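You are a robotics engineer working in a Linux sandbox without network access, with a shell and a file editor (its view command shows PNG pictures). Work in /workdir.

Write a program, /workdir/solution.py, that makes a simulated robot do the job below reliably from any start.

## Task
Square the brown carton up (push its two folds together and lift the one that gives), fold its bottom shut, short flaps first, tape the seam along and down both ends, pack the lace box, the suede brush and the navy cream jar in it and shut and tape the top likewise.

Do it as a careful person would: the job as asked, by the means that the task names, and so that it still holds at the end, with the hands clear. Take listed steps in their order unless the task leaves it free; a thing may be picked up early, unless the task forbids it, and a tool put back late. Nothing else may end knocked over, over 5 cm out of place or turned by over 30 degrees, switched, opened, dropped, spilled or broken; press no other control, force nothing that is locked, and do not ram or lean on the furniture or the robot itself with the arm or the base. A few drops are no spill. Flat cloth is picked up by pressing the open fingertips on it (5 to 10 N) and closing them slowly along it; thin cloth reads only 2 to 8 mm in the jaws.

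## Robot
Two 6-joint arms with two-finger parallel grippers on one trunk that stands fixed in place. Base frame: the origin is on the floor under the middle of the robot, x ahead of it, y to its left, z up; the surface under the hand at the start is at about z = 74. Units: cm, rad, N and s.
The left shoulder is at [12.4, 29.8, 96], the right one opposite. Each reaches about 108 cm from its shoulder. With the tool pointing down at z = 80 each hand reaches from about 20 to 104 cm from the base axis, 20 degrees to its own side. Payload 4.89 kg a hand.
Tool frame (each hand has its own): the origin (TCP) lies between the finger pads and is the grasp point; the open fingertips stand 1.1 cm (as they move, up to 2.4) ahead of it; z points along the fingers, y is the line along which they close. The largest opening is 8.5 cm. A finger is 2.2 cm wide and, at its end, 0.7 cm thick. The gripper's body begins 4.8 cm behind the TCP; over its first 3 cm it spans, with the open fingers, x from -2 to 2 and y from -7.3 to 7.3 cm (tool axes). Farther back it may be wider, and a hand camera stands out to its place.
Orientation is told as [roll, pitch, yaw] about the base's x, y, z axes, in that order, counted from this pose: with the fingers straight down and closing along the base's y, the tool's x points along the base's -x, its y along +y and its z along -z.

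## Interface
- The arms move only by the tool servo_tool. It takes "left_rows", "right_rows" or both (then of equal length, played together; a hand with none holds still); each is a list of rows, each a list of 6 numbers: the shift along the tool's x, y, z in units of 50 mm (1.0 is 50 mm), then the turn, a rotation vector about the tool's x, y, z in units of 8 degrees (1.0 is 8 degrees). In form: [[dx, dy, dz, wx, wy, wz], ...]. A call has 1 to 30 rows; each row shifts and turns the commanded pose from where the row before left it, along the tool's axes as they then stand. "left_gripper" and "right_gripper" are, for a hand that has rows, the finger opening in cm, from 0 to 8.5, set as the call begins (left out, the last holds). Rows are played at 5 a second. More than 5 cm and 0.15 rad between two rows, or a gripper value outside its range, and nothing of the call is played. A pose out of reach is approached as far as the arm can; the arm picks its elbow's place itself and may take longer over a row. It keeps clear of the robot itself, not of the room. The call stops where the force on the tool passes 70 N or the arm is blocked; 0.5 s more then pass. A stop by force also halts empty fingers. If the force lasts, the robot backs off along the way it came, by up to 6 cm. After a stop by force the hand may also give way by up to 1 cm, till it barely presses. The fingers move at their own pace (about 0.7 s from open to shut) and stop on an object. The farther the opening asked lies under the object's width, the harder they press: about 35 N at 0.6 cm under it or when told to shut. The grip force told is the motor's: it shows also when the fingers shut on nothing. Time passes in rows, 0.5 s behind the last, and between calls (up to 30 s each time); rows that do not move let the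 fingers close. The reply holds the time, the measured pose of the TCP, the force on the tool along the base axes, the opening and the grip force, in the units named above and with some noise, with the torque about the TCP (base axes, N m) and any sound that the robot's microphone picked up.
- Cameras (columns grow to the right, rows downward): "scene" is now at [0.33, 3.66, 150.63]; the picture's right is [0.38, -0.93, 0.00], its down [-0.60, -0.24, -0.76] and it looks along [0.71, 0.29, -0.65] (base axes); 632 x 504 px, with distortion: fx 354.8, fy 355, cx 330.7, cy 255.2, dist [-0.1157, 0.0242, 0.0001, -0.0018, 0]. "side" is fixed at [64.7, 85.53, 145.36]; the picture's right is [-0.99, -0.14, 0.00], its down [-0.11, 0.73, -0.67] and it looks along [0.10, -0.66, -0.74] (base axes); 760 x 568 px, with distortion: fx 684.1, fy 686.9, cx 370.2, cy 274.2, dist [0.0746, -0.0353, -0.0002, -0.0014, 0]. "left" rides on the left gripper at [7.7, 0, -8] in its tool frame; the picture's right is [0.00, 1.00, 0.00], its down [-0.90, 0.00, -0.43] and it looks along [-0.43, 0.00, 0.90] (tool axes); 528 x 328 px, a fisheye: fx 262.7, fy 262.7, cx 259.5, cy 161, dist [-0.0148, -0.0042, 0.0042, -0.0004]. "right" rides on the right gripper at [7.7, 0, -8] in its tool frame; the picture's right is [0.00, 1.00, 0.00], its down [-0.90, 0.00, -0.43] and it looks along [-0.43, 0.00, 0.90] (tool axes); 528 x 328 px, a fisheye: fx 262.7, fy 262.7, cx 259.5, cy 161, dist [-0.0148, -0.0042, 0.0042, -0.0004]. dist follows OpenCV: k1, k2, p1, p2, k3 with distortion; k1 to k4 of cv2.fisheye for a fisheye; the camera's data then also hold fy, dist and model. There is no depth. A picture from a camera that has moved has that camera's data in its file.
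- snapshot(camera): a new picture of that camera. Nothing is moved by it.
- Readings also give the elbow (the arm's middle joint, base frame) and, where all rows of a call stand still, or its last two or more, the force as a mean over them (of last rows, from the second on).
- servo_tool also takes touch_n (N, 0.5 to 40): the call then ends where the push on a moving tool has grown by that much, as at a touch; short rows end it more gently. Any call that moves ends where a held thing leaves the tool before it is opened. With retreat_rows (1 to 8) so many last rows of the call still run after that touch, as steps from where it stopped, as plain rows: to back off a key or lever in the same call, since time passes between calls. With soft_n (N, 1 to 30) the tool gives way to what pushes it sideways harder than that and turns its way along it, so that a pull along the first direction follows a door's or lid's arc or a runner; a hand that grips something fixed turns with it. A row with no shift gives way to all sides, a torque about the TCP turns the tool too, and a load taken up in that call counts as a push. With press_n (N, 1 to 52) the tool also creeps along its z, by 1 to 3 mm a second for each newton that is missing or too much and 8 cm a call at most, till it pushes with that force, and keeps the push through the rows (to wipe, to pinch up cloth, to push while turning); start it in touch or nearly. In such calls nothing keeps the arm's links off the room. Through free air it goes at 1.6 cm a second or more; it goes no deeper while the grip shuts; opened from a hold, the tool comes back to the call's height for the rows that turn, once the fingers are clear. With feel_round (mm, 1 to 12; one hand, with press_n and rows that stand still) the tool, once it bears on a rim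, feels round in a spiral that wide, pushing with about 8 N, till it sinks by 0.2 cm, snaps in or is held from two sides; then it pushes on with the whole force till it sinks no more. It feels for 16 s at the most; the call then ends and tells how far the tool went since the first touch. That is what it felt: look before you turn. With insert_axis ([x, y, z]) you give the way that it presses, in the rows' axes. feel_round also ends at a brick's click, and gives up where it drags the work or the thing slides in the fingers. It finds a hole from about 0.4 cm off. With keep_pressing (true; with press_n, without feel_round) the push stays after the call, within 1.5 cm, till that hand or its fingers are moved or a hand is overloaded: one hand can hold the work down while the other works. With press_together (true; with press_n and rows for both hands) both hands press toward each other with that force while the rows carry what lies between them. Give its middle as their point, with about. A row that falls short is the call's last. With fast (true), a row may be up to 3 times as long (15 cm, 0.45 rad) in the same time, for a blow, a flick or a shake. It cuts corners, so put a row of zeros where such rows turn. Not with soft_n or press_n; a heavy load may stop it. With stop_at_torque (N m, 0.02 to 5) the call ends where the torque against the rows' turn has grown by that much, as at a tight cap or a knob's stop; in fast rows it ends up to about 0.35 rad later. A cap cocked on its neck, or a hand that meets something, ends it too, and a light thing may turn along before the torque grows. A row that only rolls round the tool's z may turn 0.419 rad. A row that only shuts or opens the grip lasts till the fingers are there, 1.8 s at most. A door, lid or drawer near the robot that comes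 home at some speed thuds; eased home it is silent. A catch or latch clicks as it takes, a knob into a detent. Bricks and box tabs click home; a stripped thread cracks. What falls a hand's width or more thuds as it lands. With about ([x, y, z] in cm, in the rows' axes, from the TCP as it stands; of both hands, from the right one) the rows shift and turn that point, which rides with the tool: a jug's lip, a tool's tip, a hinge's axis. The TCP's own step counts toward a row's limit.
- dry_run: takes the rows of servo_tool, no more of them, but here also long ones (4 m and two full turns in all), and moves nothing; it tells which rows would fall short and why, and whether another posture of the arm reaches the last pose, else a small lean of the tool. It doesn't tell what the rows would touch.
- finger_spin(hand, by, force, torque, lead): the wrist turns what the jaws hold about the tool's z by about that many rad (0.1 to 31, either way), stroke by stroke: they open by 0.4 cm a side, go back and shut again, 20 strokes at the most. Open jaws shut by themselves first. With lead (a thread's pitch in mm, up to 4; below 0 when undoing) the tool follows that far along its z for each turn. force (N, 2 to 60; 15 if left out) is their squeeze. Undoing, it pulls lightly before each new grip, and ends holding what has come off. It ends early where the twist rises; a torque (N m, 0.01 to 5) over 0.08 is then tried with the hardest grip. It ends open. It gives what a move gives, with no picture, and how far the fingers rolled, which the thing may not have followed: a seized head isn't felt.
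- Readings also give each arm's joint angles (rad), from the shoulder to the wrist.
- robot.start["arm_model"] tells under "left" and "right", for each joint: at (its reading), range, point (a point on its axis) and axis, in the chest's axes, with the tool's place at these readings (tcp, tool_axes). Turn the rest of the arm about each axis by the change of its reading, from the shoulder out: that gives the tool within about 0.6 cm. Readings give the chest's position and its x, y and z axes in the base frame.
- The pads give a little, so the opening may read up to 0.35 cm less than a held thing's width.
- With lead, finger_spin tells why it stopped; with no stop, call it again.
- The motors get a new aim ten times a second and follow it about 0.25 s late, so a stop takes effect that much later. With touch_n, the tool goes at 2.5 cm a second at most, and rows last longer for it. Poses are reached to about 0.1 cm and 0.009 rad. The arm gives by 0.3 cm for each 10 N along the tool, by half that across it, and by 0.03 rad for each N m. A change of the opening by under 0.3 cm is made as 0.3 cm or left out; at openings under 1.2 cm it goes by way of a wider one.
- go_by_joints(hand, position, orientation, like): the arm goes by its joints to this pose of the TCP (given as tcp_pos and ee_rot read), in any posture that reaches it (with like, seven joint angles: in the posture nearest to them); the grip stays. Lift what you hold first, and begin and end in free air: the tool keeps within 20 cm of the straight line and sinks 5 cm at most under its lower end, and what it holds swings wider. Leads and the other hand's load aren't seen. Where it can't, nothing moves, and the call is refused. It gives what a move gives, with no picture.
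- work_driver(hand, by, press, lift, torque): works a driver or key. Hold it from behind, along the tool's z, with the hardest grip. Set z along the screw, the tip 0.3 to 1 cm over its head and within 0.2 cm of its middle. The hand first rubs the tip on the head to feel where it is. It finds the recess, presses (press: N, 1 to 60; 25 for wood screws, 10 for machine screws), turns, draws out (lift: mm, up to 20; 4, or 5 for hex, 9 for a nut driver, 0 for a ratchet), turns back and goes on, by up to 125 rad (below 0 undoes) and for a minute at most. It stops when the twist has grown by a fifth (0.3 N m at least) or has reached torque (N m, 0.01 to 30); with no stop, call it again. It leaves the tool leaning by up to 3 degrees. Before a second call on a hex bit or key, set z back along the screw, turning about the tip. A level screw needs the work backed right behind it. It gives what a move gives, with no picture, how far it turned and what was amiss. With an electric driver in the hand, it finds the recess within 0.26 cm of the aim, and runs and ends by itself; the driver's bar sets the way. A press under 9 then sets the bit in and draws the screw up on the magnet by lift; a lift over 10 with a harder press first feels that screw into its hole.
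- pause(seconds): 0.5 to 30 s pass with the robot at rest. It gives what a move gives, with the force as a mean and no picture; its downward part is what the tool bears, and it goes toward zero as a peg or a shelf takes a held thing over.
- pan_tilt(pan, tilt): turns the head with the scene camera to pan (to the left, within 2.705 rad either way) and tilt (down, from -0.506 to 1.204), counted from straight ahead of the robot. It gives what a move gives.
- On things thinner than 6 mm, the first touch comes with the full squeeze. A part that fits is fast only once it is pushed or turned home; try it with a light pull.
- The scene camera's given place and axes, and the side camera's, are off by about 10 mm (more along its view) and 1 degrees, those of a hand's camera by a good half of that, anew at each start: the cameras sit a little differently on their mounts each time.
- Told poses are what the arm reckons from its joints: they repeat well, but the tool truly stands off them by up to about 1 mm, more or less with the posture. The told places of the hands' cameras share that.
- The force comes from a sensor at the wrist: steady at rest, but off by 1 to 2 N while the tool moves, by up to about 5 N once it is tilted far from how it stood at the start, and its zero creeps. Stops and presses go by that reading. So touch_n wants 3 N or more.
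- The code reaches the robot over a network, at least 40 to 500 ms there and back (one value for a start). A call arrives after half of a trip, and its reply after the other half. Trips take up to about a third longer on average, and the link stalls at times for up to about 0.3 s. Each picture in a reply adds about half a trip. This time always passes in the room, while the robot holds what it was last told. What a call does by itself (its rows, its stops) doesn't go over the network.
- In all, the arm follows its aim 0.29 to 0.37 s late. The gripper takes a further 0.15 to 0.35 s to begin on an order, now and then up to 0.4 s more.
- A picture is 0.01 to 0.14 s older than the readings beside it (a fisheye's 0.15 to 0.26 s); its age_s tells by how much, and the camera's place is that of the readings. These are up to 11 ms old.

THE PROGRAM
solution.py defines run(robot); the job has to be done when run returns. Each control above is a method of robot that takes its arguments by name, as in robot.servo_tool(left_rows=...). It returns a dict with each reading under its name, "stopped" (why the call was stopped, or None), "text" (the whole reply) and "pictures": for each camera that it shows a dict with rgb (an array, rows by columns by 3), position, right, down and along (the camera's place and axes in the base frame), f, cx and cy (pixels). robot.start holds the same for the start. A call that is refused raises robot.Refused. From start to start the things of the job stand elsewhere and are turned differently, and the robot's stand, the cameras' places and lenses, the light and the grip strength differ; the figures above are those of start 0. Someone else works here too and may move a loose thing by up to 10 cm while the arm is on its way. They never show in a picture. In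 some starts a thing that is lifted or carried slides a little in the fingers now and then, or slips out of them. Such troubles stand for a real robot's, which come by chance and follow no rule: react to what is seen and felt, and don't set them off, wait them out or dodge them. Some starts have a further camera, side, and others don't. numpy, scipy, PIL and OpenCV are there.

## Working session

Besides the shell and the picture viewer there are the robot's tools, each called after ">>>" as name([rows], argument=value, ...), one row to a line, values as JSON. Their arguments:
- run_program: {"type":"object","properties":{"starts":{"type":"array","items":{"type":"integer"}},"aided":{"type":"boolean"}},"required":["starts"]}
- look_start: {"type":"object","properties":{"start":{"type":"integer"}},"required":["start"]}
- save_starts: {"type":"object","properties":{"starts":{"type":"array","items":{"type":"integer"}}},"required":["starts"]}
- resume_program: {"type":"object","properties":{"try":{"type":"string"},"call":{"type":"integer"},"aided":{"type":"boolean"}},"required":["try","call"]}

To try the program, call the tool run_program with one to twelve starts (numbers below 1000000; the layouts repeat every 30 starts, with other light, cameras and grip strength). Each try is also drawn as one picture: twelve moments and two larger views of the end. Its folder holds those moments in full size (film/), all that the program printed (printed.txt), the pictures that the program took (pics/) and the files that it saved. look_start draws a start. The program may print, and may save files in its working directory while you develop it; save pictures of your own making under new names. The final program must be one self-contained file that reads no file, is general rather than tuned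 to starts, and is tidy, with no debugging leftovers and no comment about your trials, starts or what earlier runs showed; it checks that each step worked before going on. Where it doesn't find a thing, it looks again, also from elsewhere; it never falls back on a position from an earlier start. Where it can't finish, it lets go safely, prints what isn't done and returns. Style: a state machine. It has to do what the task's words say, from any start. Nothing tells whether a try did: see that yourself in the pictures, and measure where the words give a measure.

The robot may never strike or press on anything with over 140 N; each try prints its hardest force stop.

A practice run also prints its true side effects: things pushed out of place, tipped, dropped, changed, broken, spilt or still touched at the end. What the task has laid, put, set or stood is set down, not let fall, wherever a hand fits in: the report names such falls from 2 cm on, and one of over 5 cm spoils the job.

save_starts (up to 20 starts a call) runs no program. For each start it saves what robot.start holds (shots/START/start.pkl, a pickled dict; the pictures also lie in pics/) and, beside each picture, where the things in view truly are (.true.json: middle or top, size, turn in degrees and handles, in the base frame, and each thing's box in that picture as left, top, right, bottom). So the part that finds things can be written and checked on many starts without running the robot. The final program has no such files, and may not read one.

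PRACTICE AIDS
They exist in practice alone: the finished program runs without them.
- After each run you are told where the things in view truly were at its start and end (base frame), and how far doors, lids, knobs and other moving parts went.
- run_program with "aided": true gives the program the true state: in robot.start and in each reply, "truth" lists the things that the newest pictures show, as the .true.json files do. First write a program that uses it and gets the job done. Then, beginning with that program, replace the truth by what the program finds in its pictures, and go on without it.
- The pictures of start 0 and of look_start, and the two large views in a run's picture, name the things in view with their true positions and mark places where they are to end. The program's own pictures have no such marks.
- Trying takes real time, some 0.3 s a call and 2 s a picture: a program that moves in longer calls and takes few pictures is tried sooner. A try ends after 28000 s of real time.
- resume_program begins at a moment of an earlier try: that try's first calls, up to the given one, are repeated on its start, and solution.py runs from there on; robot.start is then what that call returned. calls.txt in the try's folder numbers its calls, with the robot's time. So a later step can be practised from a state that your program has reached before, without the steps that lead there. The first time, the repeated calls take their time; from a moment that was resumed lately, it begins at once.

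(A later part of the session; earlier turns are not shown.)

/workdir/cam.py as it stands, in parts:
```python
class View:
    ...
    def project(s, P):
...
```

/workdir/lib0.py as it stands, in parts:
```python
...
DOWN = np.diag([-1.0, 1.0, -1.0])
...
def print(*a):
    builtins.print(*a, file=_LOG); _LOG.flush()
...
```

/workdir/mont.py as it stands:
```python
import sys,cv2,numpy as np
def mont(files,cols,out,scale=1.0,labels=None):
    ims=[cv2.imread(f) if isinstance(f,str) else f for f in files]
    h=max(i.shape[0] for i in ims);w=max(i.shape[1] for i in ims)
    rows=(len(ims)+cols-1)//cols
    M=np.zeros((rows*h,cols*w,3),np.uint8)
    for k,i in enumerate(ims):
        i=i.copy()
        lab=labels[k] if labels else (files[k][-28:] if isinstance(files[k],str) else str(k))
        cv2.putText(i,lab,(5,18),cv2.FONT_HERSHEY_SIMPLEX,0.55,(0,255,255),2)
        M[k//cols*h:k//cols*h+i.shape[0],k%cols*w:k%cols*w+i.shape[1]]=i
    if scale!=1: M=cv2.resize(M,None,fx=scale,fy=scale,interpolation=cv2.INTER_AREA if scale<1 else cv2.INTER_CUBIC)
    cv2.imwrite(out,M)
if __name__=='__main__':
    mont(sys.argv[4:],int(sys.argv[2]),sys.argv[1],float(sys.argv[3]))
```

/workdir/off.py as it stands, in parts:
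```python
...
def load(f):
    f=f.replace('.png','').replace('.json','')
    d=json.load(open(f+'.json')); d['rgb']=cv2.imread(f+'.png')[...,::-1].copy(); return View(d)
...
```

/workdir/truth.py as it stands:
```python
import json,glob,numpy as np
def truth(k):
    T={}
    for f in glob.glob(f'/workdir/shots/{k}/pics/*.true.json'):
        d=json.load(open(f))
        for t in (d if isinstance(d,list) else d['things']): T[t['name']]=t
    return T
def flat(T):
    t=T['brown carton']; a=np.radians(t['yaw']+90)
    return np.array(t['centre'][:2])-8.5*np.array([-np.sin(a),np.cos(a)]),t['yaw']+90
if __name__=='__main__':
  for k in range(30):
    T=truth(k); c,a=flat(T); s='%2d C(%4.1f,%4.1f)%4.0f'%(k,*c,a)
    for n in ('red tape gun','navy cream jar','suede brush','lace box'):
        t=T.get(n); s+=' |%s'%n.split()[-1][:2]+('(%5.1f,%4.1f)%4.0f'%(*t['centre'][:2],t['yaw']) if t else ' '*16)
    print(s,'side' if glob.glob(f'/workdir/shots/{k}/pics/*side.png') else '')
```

View /workdir/tmp/m1.png

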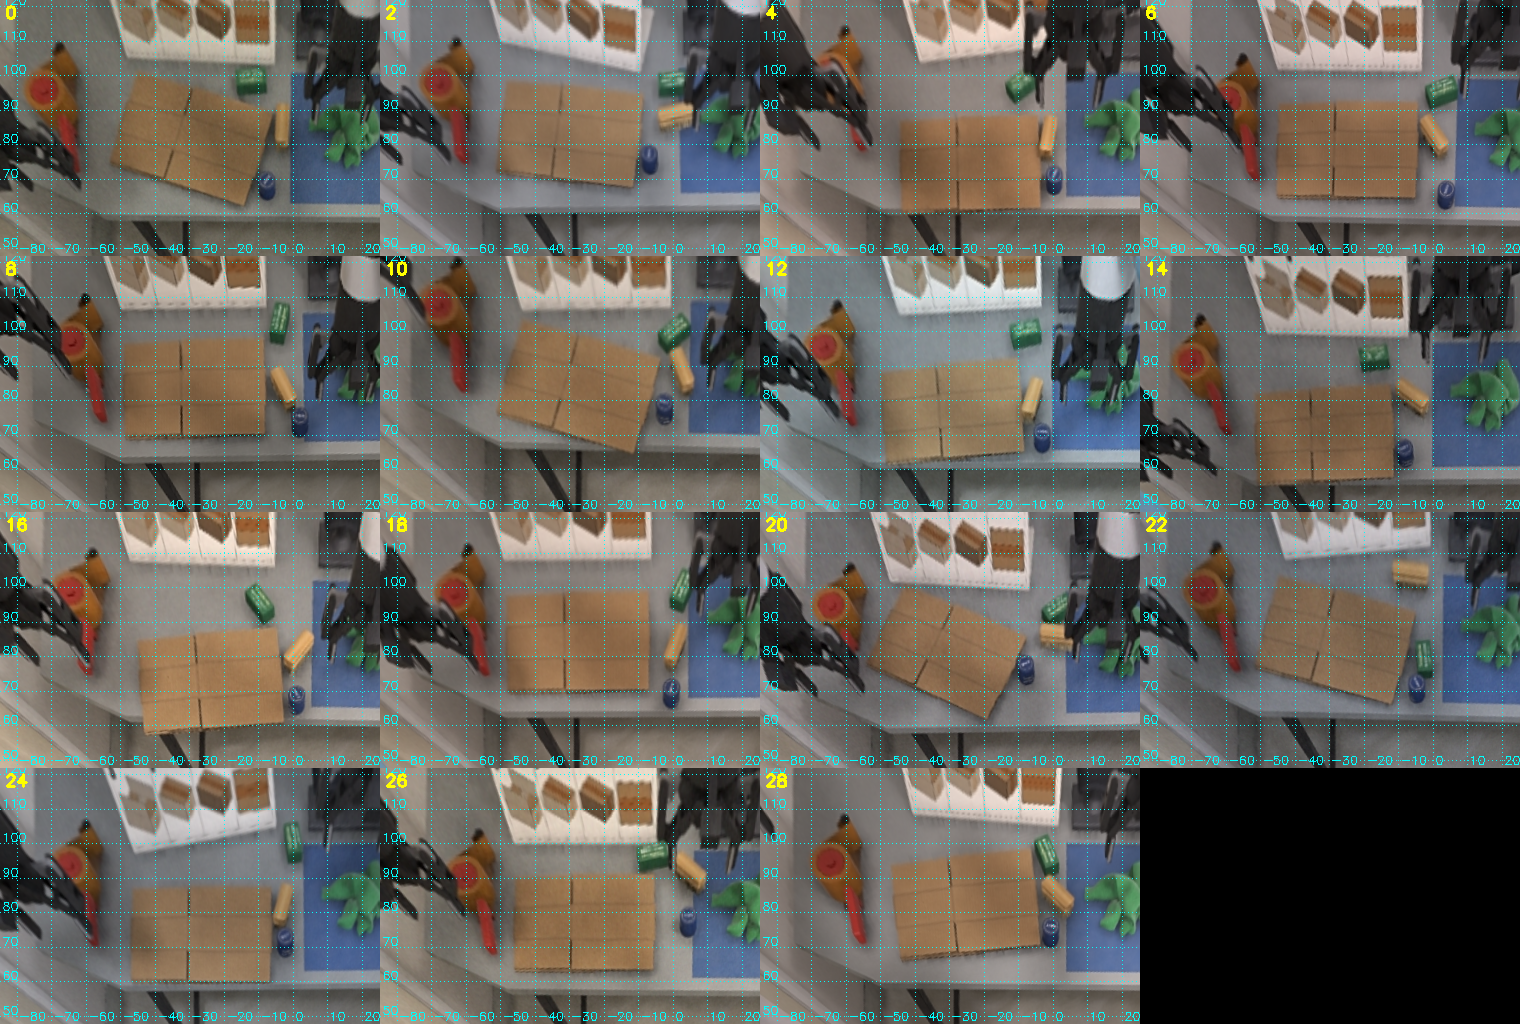

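```bash
cd /workdir; python3 - <<'E'
s=open('truth.py').read()
s=s.replace("    t=T['brown carton']; a=","    if 'brown carton' not in T: return np.array([np.nan]*2),np.nan\n    t=T['brown carton']; a=")
open('truth.py','w').write(s)
E
python3 truth.py; python3 - <<'E'
exec(open('/workdir/off.py').read())
ims=[cv2.imread(f'/workdir/shots/{k}/pics/000_{c}.png') for k,c in ((4,'left'),(12,'left'),(20,'left'),(7,'left'),(16,'left'),(29,'left'),(4,'right'),(12,'right'),(26,'right'))]
mont(ims,3,'/workdir/tmp/m1.png',1,[str(k) for k in range(9)])
E
```

```text
 0 C(79.7,29.2) -18 |gu                 |ja( 65.3, 7.6) 144 |br( 81.3, 3.4)  -2 |bo( 95.2,12.1)  95 side
 1 C(82.3,27.5)   0 |gu                 |ja( 72.3, 1.3) -90 |br( 83.8, 0.2) -24 |bo( 98.7,-0.7)  54 side
 2 C(84.4,28.1)  -8 |gu                 |ja( 75.1, 4.9)  -8 |br( 87.3,-2.8) 102 |bo( 97.9,-2.3) -88 side
 3 C(82.3,27.5)   0 |gu( 87.2,57.4)  10 |ja( 70.8,-0.4)  89 |br( 83.3, 1.3)  -2 |bo( 94.8,-1.2) 107 side
 4 C( nan, nan) nan |gu                 |ja( 69.9,-0.4) 156 |br( 82.1, 1.3)  -9 |bo( 99.0, 9.0) -53 side
 5 C(80.7,28.0)  28 |gu                 |ja( 72.8,-0.7)-126 |br( 89.1, 6.2)  18 |bo(100.8, 3.9)  35 side
 6 C(77.3,27.5)   0 |gu                 |ja( 63.6,-1.4) -18 |br( 79.8, 2.4)  34 |bo( 93.6, 0.6) 112 side
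 7 C(84.2,26.7)  -3 |gu                 |ja( 77.2, 3.2) -24 |br( 88.3, 0.3)   3 |bo(104.8, 4.1)-177 side
 8 C(82.3,27.5)   0 |gu                 |ja( 70.7,-2.7)  80 |br( 80.0, 1.8)-154 |bo( 99.9, 2.7) 168 side
 9 C(87.4,30.0)   5 |gu                 |ja( 73.9, 2.9)  39 |br( 86.1, 2.3) -98 |bo( 98.3, 6.7)-159 side
10 C(78.9,27.2) -15 |gu                 |ja( 71.7, 2.8)-104 |br( 81.7,-1.8)-157 |bo( 93.4, 0.5) 130 side
11 C(80.6,29.9)  -2 |gu                 |ja( 73.8, 6.8)  59 |br( 85.7, 2.2) -70 |bo( 98.2, 5.4)-124 side
12 C(77.9,30.1)   4 |gu                 |ja( 68.6, 3.9)  85 |br( 79.4, 6.7) -17 |bo(100.0, 8.8) 103 side
13 C(72.3,36.3)   0 |gu                 |ja( 65.9,11.1) -55 |br( 85.9,10.2) -99 |bo( 95.5,10.6)-173 side
14 C(71.3,32.8)   2 |gu                 |ja( 64.4, 8.8) -64 |br( 80.5, 6.8)  52 |bo( 93.3,17.9) -83 side
15 C(77.3,24.5)  -9 |gu( 87.4,57.9)   8 |ja( 68.4, 1.2) 136 |br( 77.5,-2.1)  83 |bo( 93.4, 8.6)  84 side
16 C(73.4,25.1)   5 |gu                 |ja( 67.1, 0.3)-147 |br( 80.8,-0.1) 142 |bo( 95.6,11.2)-142 side
17 C( nan, nan) nan |gu                 |ja( 64.8, 7.9)-115 |br( 82.0, 3.2)-171 |bo( 98.8, 7.7) -13 side
18 C(82.3,27.5)   0 |gu                 |ja( 66.6, 0.9) -15 |br( 79.3,-0.2) -20 |bo( 95.7,-2.3) -25 side
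19 C(82.3,27.5)   0 |gu                 |ja( 70.4, 1.9)-117 |br( 85.0,-0.1) 164 |bo( 96.0,-1.4) 110 side
20 C( nan, nan) nan |gu                 |ja( 78.2, 7.7) -66 |br( 87.9,-1.5) -98 |bo( 96.7,-1.6) 122 side
21 C( nan, nan) nan |gu                 |ja( 68.2, 6.4) -90 |br( 78.1, 2.8)-172 |bo( 95.9, 3.1) -50 side
22 C(83.8,26.7) -14 |gu                 |ja( 69.1, 3.4)-155 |br(100.9, 5.3)  84 |bo( 78.3, 1.4)   5 side
23 C(75.8,30.3)   5 |gu                 |ja( 73.4, 6.9) -18 |br( 85.4, 7.5)-180 |bo( 97.8, 7.5) -77 side
24 C(72.4,25.8)  -2 |gu                 |ja( 68.6, 1.4) -67 |br( 78.6, 1.9) 165 |bo( 98.1,-1.1)   8 side
25 C(80.9,26.7)  20 |gu                 |ja( 66.5, 6.0)-126 |br( 81.4,-1.3) 137 |bo(100.1, 6.6)  73 side
26 C(77.3,27.5)   0 |gu( 82.2,57.4)  10 |ja( 76.2,-2.5)  88 |br( 90.0,-2.8)  48 |bo( 96.0, 7.9) 100 side
27 C(79.2,27.0)  14 |gu                 |ja( 67.9, 1.6) -92 |br( 78.5,-0.6)  33 |bo( 94.5,-1.2)  -2 side
28 C(80.6,24.9)   6 |gu( 83.2,58.2)  11 |ja( 71.4, 0.6)  81 |br( 81.3,-1.4)-135 |bo( 93.9, 1.7)  22 side
29 C( nan, nan) nan |gu                 |ja( 71.5,-1.5)  98 |br( 94.0,-0.7)-116 |bo(103.0, 2.3) 100 side
```

View /workdir/tmp/m1.png

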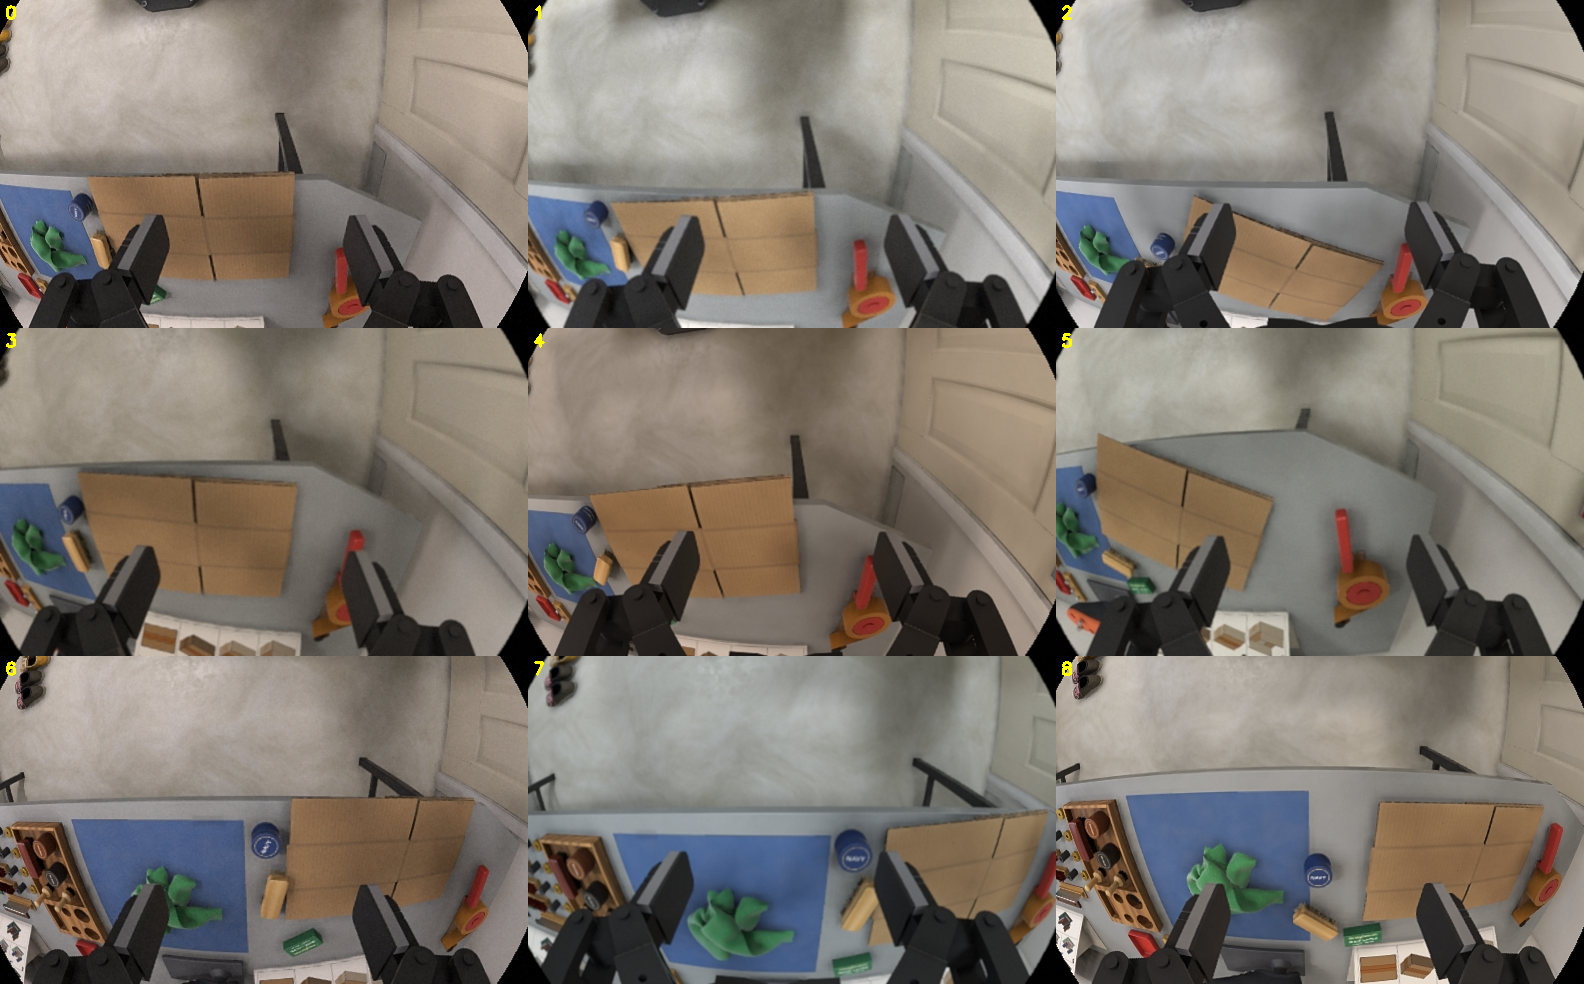

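```bash
cd /workdir
python3 - <<'E'
exec(open('/workdir/off.py').read())
import builtins; print=builtins.print
from truth import truth,flat
def col(v,P,r=2):
    uv=v.project(np.asarray(P,float)).round().astype(int)
    if uv.min()<r or uv[0]>=v.rgb.shape[1]-r or uv[1]>=v.rgb.shape[0]-r: return np.full(3,np.nan)
    return np.median(v.rgb[uv[1]-r:uv[1]+r+1,uv[0]-r:uv[0]+r+1].reshape(-1,3),0)
rows={}
zs=set()
for k in range(30):
    T=truth(k); c,a=flat(T); zs.add(T['navy cream jar']['foot_top_z'][0])
    if np.isnan(a): continue
    for cam in ('scene','right'):
        v=load(f'/workdir/shots/{k}/pics/000_{cam}')
        im=v.rgb.astype(float)+4; l=np.log(im); rg=l[...,0]-l[...,1]; bg=l[...,2]-l[...,1]
        m=(np.hypot(rg,bg)<0.3)&(im[...,1]>70)&(im.max(2)<250)
        w=np.array([np.median(rg[m]),0,np.median(bg[m])]); g=np.median(l[...,1][m])
        j=T['navy cream jar']['centre']; br=T['suede brush']['centre']; bo=T['lace box']['centre']
        for n,P in (('carton',[c[0]-8,c[1]-8,75]),('jar',[j[0]-1.5,j[1],77.5]),('brush',[br[0],br[1],78]),('box',[bo[0]-1.2,bo[1],76.2]),('mat',[j[0]+3,-20,74]),('floor',[50,20,74])):
            q=np.log(col(v,P)+4)-w; rows.setdefault((n,cam),[]).append([q[0]-q[1],q[2]-q[1],q[1]-g])
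        rows.setdefault(('white',cam),[]).append([w[0],w[2],np.exp(g)])
for n,r in rows.items():
    r=np.array(r); print(n,np.nanpercentile(r,[15,50,85],axis=0).T.round(2).tolist())
print(zs)
for k in (0,3,7,12,20):
    S=pickle.load(open(f'/workdir/shots/{k}/start.pkl','rb')); print(S['left_tcp_pos'],S['right_tcp_pos'],S['chest position'],np.array(S['arm_model']['left']['point'])[[0,1]].round(1).tolist())
E
python3 - <<'E'
import cv2,glob
from mont import mont
a=cv2.imread(sorted(glob.glob('/workdir/runs/022*/pics/*_scene.png'))[-1])
b=cv2.imread('/workdir/runs/017_start3/pics/094_side.png'); c=cv2.imread('/workdir/runs/014_start3/pics/075_side.png')
mont([cv2.resize(b[130:350,410:760],None,fx=2,fy=2),cv2.resize(c[80:330,480:760],None,fx=2,fy=2)],2,'/workdir/tmp/m1.png',1,['a','b'])
E
```

```text
('carton', 'scene') [[0.18, 0.2, 0.21], [-0.29, -0.28, -0.27], [-0.41, -0.36, -0.28]]
('jar', 'scene') [[-0.27, -0.18, -0.12], [0.27, 0.39, 0.5], [-1.13, -0.86, -0.62]]
('brush', 'scene') [[0.14, 0.18, 0.2], [-0.37, -0.35, -0.27], [-0.21, -0.13, -0.04]]
('box', 'scene') [[-0.49, -0.3, -0.09], [-0.27, -0.18, -0.12], [-0.77, -0.28, -0.09]]
('mat', 'scene') [[-0.37, -0.27, -0.26], [0.03, 0.36, 0.37], [-0.52, -0.43, -0.33]]
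('floor', 'scene') [[-0.0, 0.01, 0.01], [-0.05, -0.05, -0.03], [-0.44, -0.36, -0.28]]
('white', 'scene') [[0.01, 0.04, 0.06], [-0.07, -0.03, 0.01], [148.6, 160.0, 170.0]]
('carton', 'right') [[0.2, 0.21, 0.22], [-0.29, -0.27, -0.26], [-0.35, -0.29, -0.21]]
('jar', 'right') [[-0.26, -0.18, -0.12], [0.3, 0.44, 0.53], [-0.93, -0.75, -0.66]]
('brush', 'right') [[0.17, 0.19, 0.2], [-0.38, -0.34, -0.31], [-0.06, 0.02, 0.07]]
('box', 'right') [[-0.39, -0.27, -0.21], [-0.23, -0.18, -0.11], [-0.65, -0.07, 0.03]]
('mat', 'right') [[-0.3, -0.27, -0.25], [0.16, 0.38, 0.39], [-0.47, -0.35, -0.28]]
('floor', 'right') [[0.0, 0.01, 0.02], [-0.05, -0.03, -0.01], [-0.16, 0.0, 0.07]]
('white', 'right') [[-0.0, 0.04, 0.06], [-0.08, -0.05, -0.01], [133.0, 151.0, 165.6]]
{74.0}
[44.51, 46.91, 100.71] [59.94, -7.83, 98.6] [0.02, 0.0, 95.98] [[6.0, 42.0, 0.0], [12.4, 29.8, 0.0]]
[58.3, 43.84, 103.59] [55.88, -4.97, 107.64] [0.02, 0.01, 95.99] [[6.0, 42.0, 0.0], [10.0, 28.8, 0.0]]
[61.9, 41.63, 104.99] [55.83, -5.08, 100.86] [0.02, -0.02, 96.0] [[6.0, 42.0, 0.0], [9.2, 28.6, 0.0]]
[47.24, 45.63, 103.44] [55.8, -5.26, 98.39] [-0.02, -0.0, 96.0] [[6.0, 42.0, 0.0], [11.6, 29.4, 0.0]]
[48.28, 41.91, 102.62] [55.38, -8.76, 101.42] [0.0, 0.01, 95.99] [[6.0, 42.0, 0.0], [10.4, 28.9, 0.0]]
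```

View /workdir/tmp/m1.png

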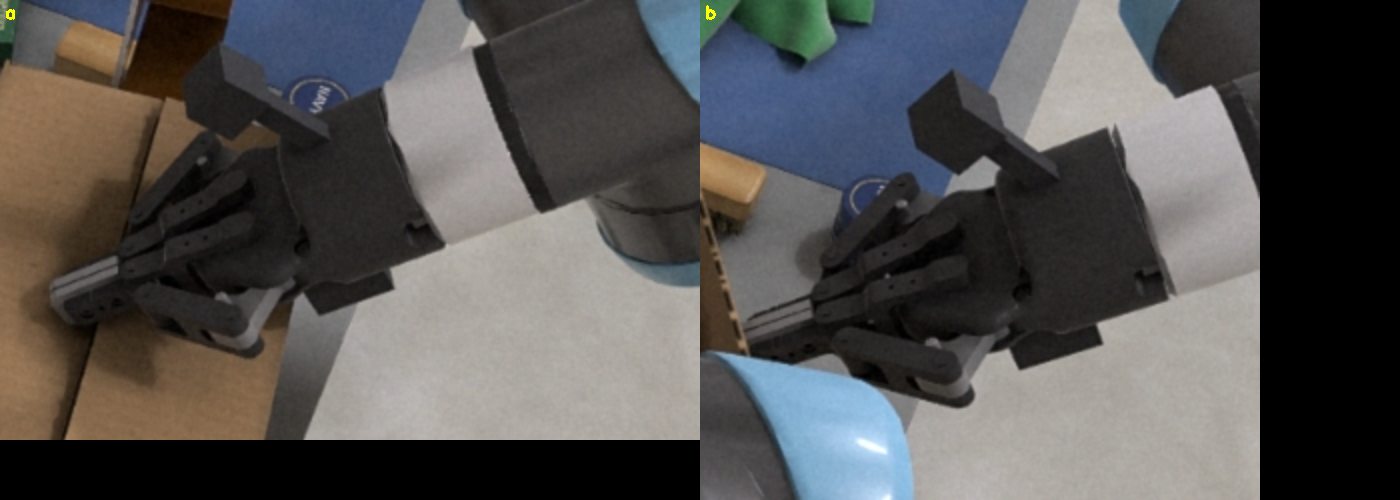

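```bash
cd /workdir && ls
```

```text
cam.py
e1.py
e2.py
e3.py
e4.py
e5.py
e6.py
e7.py
e8.py
kin.py
last.py
lg.sh
lib0.py
log.txt
mont.py
off.py
pics
runs
shots
solution.py
st.py
start0
tmp
truth.py
v.py
```

```bash
cd /workdir && cat lib0.py kin.py cam.py
```

```text
import math
import numpy as np
import cv2
from scipy.spatial.transform import Rotation as Rot

DOWN = np.diag([-1.0, 1.0, -1.0])
EX, EY, EZ = np.eye(3)
A = lambda *v: np.array(v, float)

def unit(v):
    v = np.asarray(v, float)
    return v / np.linalg.norm(v)

def rot(axis, deg):
    return Rot.from_rotvec(unit(axis) * math.radians(deg)).as_matrix()

def frame(z, y):
    z = unit(z); y = np.asarray(y, float); y = unit(y - z * (y @ z))
    return np.column_stack([np.cross(y, z), y, z])

def rpy(R):
    return Rot.from_matrix(R @ DOWN.T).as_euler('xyz')

class Bot:
    def __init__(s, robot):
        s.r = robot; s.last = robot.start; s.cmd = {}
        s.truth = {}
        s.note(robot.start)
        for h in ('left', 'right'):
            s.cmd[h] = s.pose(h)
    def note(s, rep):
        s.last = rep
        tr = rep.get('truth')
        if tr:
            if isinstance(tr, dict): tr = tr.get('things', tr)
            for t in tr: s.truth[t['name']] = t
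        return rep
    def pose(s, h):
        return (np.array(s.last[h + '_tcp_pos'], float),
                Rot.from_euler('xyz', s.last[h + '_ee_rot']).as_matrix() @ DOWN)
    def force(s, h):
        return np.array(s.last[h + '_contact_force'], float)
    def show(s, tag=''):
        L = s.last
        print(f"[{tag}] t={L['clock']} stop={L['stopped']}")
        for h in ('left', 'right'):
            print('    ', h[0], L[h + '_tcp_pos'], L[h + '_ee_rot'], 'F', L[h + '_contact_force'], 'T', L[h + '_torque'], 'o', L[h + '_opening'], L[h + '_grasp_force'], 'q', np.round(L[h + '_joint angles'], 2).tolist())
    def play(s, paths, grip=None, **kw):
        n = max(len(p) for p in paths.values())
        for k0 in range(0, n, 30):
            args = {}
            for h, path in paths.items():
                p, R = s.cmd[h]; rows = []
                for k in range(k0, min(n, k0 + 30)):
                    p1, R1 = path[min(k, len(path) - 1)]
                    rows.append([*(R.T @ (p1 - p) / 5), *(Rot.from_matrix(R.T @ R1).as_rotvec() / math.radians(8))])
                    p, R = p1, R1
                args[h + '_rows'] = [[float(x) for x in r] for r in rows]
                s.cmd[h] = (p, R)
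                if grip and h in grip: args[h + '_gripper'] = float(grip[h])
            rep = s.note(s.r.servo_tool(**args, **kw))
            if rep['stopped'] or 'as far as the arm can' in rep['text']:
                if not rep['stopped']: print('SHORT',[l for l in rep['text'].split('\n') if 'as far' in l])
                for h in paths: s.cmd[h] = s.pose(h)
                return rep
        return rep
    def move(s, left=None, right=None, step=4.0, turn=7.5, grip=None, hold=0, **kw):
        goals = {h: g for h, g in (('left', left), ('right', right)) if g is not None}
        goals = {h: (g if isinstance(g, list) else [g]) for h, g in goals.items()}
        cur = {h: s.cmd[h] for h in goals}; paths = {h: [] for h in goals}
        for i in range(max(len(g) for g in goals.values())):
            seg = {}; n = 1
            for h, g in goals.items():
                p1, R1 = g[min(i, len(g) - 1)]
                p0, R0 = cur[h]
                if R1 is None: R1 = R0
                p1 = np.asarray(p1, float)
                w = Rot.from_matrix(R1 @ R0.T).as_rotvec()
                n = max(n, math.ceil(np.linalg.norm(p1 - p0) / step - 1e-6), math.ceil(math.degrees(np.linalg.norm(w)) / turn - 1e-6))
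                seg[h] = (p0, R0, p1, w); cur[h] = (p1, R1)
            for h, (p0, R0, p1, w) in seg.items():
                for k in range(1, n + 1):
                    paths[h].append((p0 + (p1 - p0) * k / n, Rot.from_rotvec(w * k / n).as_matrix() @ R0))
        for h in paths: paths[h] += [paths[h][-1]] * hold
        return s.play(paths, grip, **kw)
    def grip(s, n=1, **g):
        return s.play({h: [s.cmd[h]] * n for h in g}, g)
    def snap(s, cam):
        rep = s.r.snapshot(camera=cam)
        tr = rep.get('truth')
        if tr:
            if isinstance(tr, dict): tr = tr.get('things', tr)
            for t in tr: s.truth[t['name']] = t
        return rep['pictures'][cam]

CAM_AT = A(7.7, 0, -8)
CAM_AX = np.column_stack([A(0, 1, 0), unit([-0.9024, 0, -0.4309]), unit([-0.4309, 0, 0.9024])])
def look_pose(eye, target, right):
    """Tool pose that puts the hand camera at eye, looking at target."""
    al = unit(np.asarray(target, float) - eye); right = np.asarray(right, float)
    right = unit(right - al * (right @ al))
    R = np.column_stack([right, np.cross(al, right), al]) @ CAM_AX.T
    return np.asarray(eye, float) - R @ CAM_AT, R

import builtins
_LOG = open('log.txt', 'w')
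def print(*a):
    builtins.print(*a, file=_LOG); _LOG.flush()
np.set_printoptions(precision=2, suppress=True, linewidth=200)

STD=('stops so far','clock','left_','right_','chest','head pan','left joints','right joints')
def extra(rep): return [l[:120] for l in rep['text'].split('\n') if not l.startswith(STD) and l.strip()]
def one(b,tag,h='left'):
    L=b.last
    for hh in ([h] if h!='both' else ['left','right']):
        print(tag,hh[0],L['clock'],L[hh+'_tcp_pos'],'F',L[hh+'_contact_force'],'T',L[hh+'_torque'],L[hh+'_opening'],'dev',b.pose(hh)[0]-b.cmd[hh][0],*(extra(L) if hh==h or hh=='right' else []))
def joints(b,h): return np.array(b.last[h+'_joint angles'])[[0,1,3,4,5,6]]
def jpath(b,h,q1,step=4.0,turn=7.5):
    arm=Arm(START(b),h); q0=joints(b,h)
    for n in range(2,400):
        P=[arm.fk(q0+(q1-q0)*k/n)[:2] for k in range(n+1)]
        if all(np.linalg.norm(a[0]-c[0])<step and np.degrees(Rot.from_matrix(a[1].T@c[1]).magnitude())<turn for a,c in zip(P,P[1:])): return P[1:]
def jmove(b,h,pose,seed,**kw):
    q,e=Arm(START(b),h).ik(pose[0],pose[1],seed)
    if e>0.3: print('IK ERR',h,pose[0],e,q)
    b.play({h:jpath(b,h,q)},**kw)
    return b.move(**{h:pose})
def tr(b,*names):
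    for n,t in b.truth.items():
        if any(k in n for k in names):
            print('   ',n.replace('brown carton','bc'),{k:v for k,v in t.items() if k in('centre','top','yaw','tilt','now','axis','pivot')})

def START(b):
    import pickle
    return b.r.start if 'arm_model' in b.r.start else pickle.load(open('/workdir/shots/3/start.pkl','rb'))
def ang(b,*cams):
    for c in cams: b.snap(c)
    print('   ANG',' '.join(''.join(w[0] for w in n.split()[2:])+'=%.0f'%t['now'] for n,t in sorted(b.truth.items()) if 'now' in t), [(b.truth.get('brown carton') or {}).get(k) for k in ('centre','yaw','tilt')])
class Arm:
    """Forward and inverse kinematics from the robot's arm model."""
    JOINTS = [0, 1, 3, 4, 5, 6]
    def __init__(s, start, hand):
        m = start['arm_model'][hand]; J = s.JOINTS
        s.q0 = np.array(m['at'])[J]; s.lim = np.array(m['range'])[J]
        s.pt = np.array(m['point'])[J] + np.array(start['chest position'])
        s.ax = np.array([unit(a) for a in np.array(m['axis'])[J]])
        s.tcp = np.array(m['tcp']) + np.array(start['chest position'])
        u, _, vt = np.linalg.svd(np.array(m['tool_axes']).T); s.R = u @ vt
    def fk(s, q):
        R = np.eye(3); t = np.zeros(3); P = []; W = []
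        for i in range(6):
            P.append(R @ s.pt[i] + t); W.append(R @ s.ax[i])
            Ri = cv2.Rodrigues(s.ax[i] * (q[i] - s.q0[i]))[0]
            t = t + R @ (s.pt[i] - Ri @ s.pt[i]); R = R @ Ri
        return R @ s.tcp + t, R @ s.R, np.array(P), np.array(W)
    def ik(s, p, R, q):
        q = np.array(q, float)
        for _ in range(40):
            p0, R0, P, W = s.fk(q)
            e = np.r_[p - p0, 30 * cv2.Rodrigues(R @ R0.T)[0].ravel()]
            if np.linalg.norm(e) < 0.02: break
            J = np.vstack([np.cross(W, p0 - P).T, 30 * W.T])
            d = np.linalg.solve(J.T @ J + 1.0 * np.eye(6), J.T @ e)
            q = np.clip(q + d * min(1, 0.4 / np.abs(d).max()), s.lim[:, 0], s.lim[:, 1])
        return q, np.linalg.norm(e)
class View:
    """A picture with its camera model."""
    def __init__(s, pic):
        s.rgb = np.asarray(pic['rgb']); s.pos = np.array(pic['position'], float)
        u, _, vt = np.linalg.svd(np.column_stack([pic['right'], pic['down'], pic['along']]).astype(float))
        s.R = u @ vt
        s.f = A(pic['f'], pic.get('fy', pic['f'])); s.c = A(pic['cx'], pic['cy'])
        s.k = np.array(pic.get('dist', np.zeros(5)), float); s.fish = pic.get('model') == 'fisheye'
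    def project(s, P):
        X = (np.asarray(P, float) - s.pos) @ s.R; k = s.k
        if s.fish:
            r = np.hypot(X[..., 0], X[..., 1]) + 1e-9; t = np.arctan2(r, X[..., 2]); t2 = t * t
            d = X[..., :2] * (t * (1 + t2 * (k[0] + t2 * (k[1] + t2 * (k[2] + t2 * k[3])))) / r)[..., None]
            bad = t > 1.3
        else:
            z = np.maximum(X[..., 2], 1e-6); x = X[..., 0] / z; y = X[..., 1] / z; r2 = x * x + y * y
            g = 1 + r2 * (k[0] + r2 * (k[1] + r2 * k[4]))
            d = np.stack([x * g + 2 * k[2] * x * y + k[3] * (r2 + 2 * x * x), y * g + k[2] * (r2 + 2 * y * y) + 2 * k[3] * x * y], -1)
            bad = r2 > 2.2
        return np.where(bad[..., None], -1e3, d * s.f + s.c)
    def rays(s, uv):
        uv = np.asarray(uv, float); K = np.array([[s.f[0], 0, s.c[0]], [0, s.f[1], s.c[1]], [0, 0, 1]])
        pts = uv.reshape(-1, 1, 2)
        n = (cv2.fisheye.undistortPoints(pts, K, s.k[:4]) if s.fish else cv2.undistortPoints(pts, K, s.k)).reshape(-1, 2)
        d = np.c_[n, np.ones(len(n))] @ s.R.T
        return (d / np.linalg.norm(d, axis=1, keepdims=True)).reshape(uv.shape[:-1] + (3,))
    def on_plane(s, uv, z):
        d = s.rays(uv)
        return s.pos + d * ((z - s.pos[2]) / d[..., 2])[..., None]
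    def sample(s, P):
        uv = s.project(P).astype(np.float32)
        return cv2.remap(s.rgb, uv[..., 0], uv[..., 1], cv2.INTER_LINEAR, borderValue=0)
```

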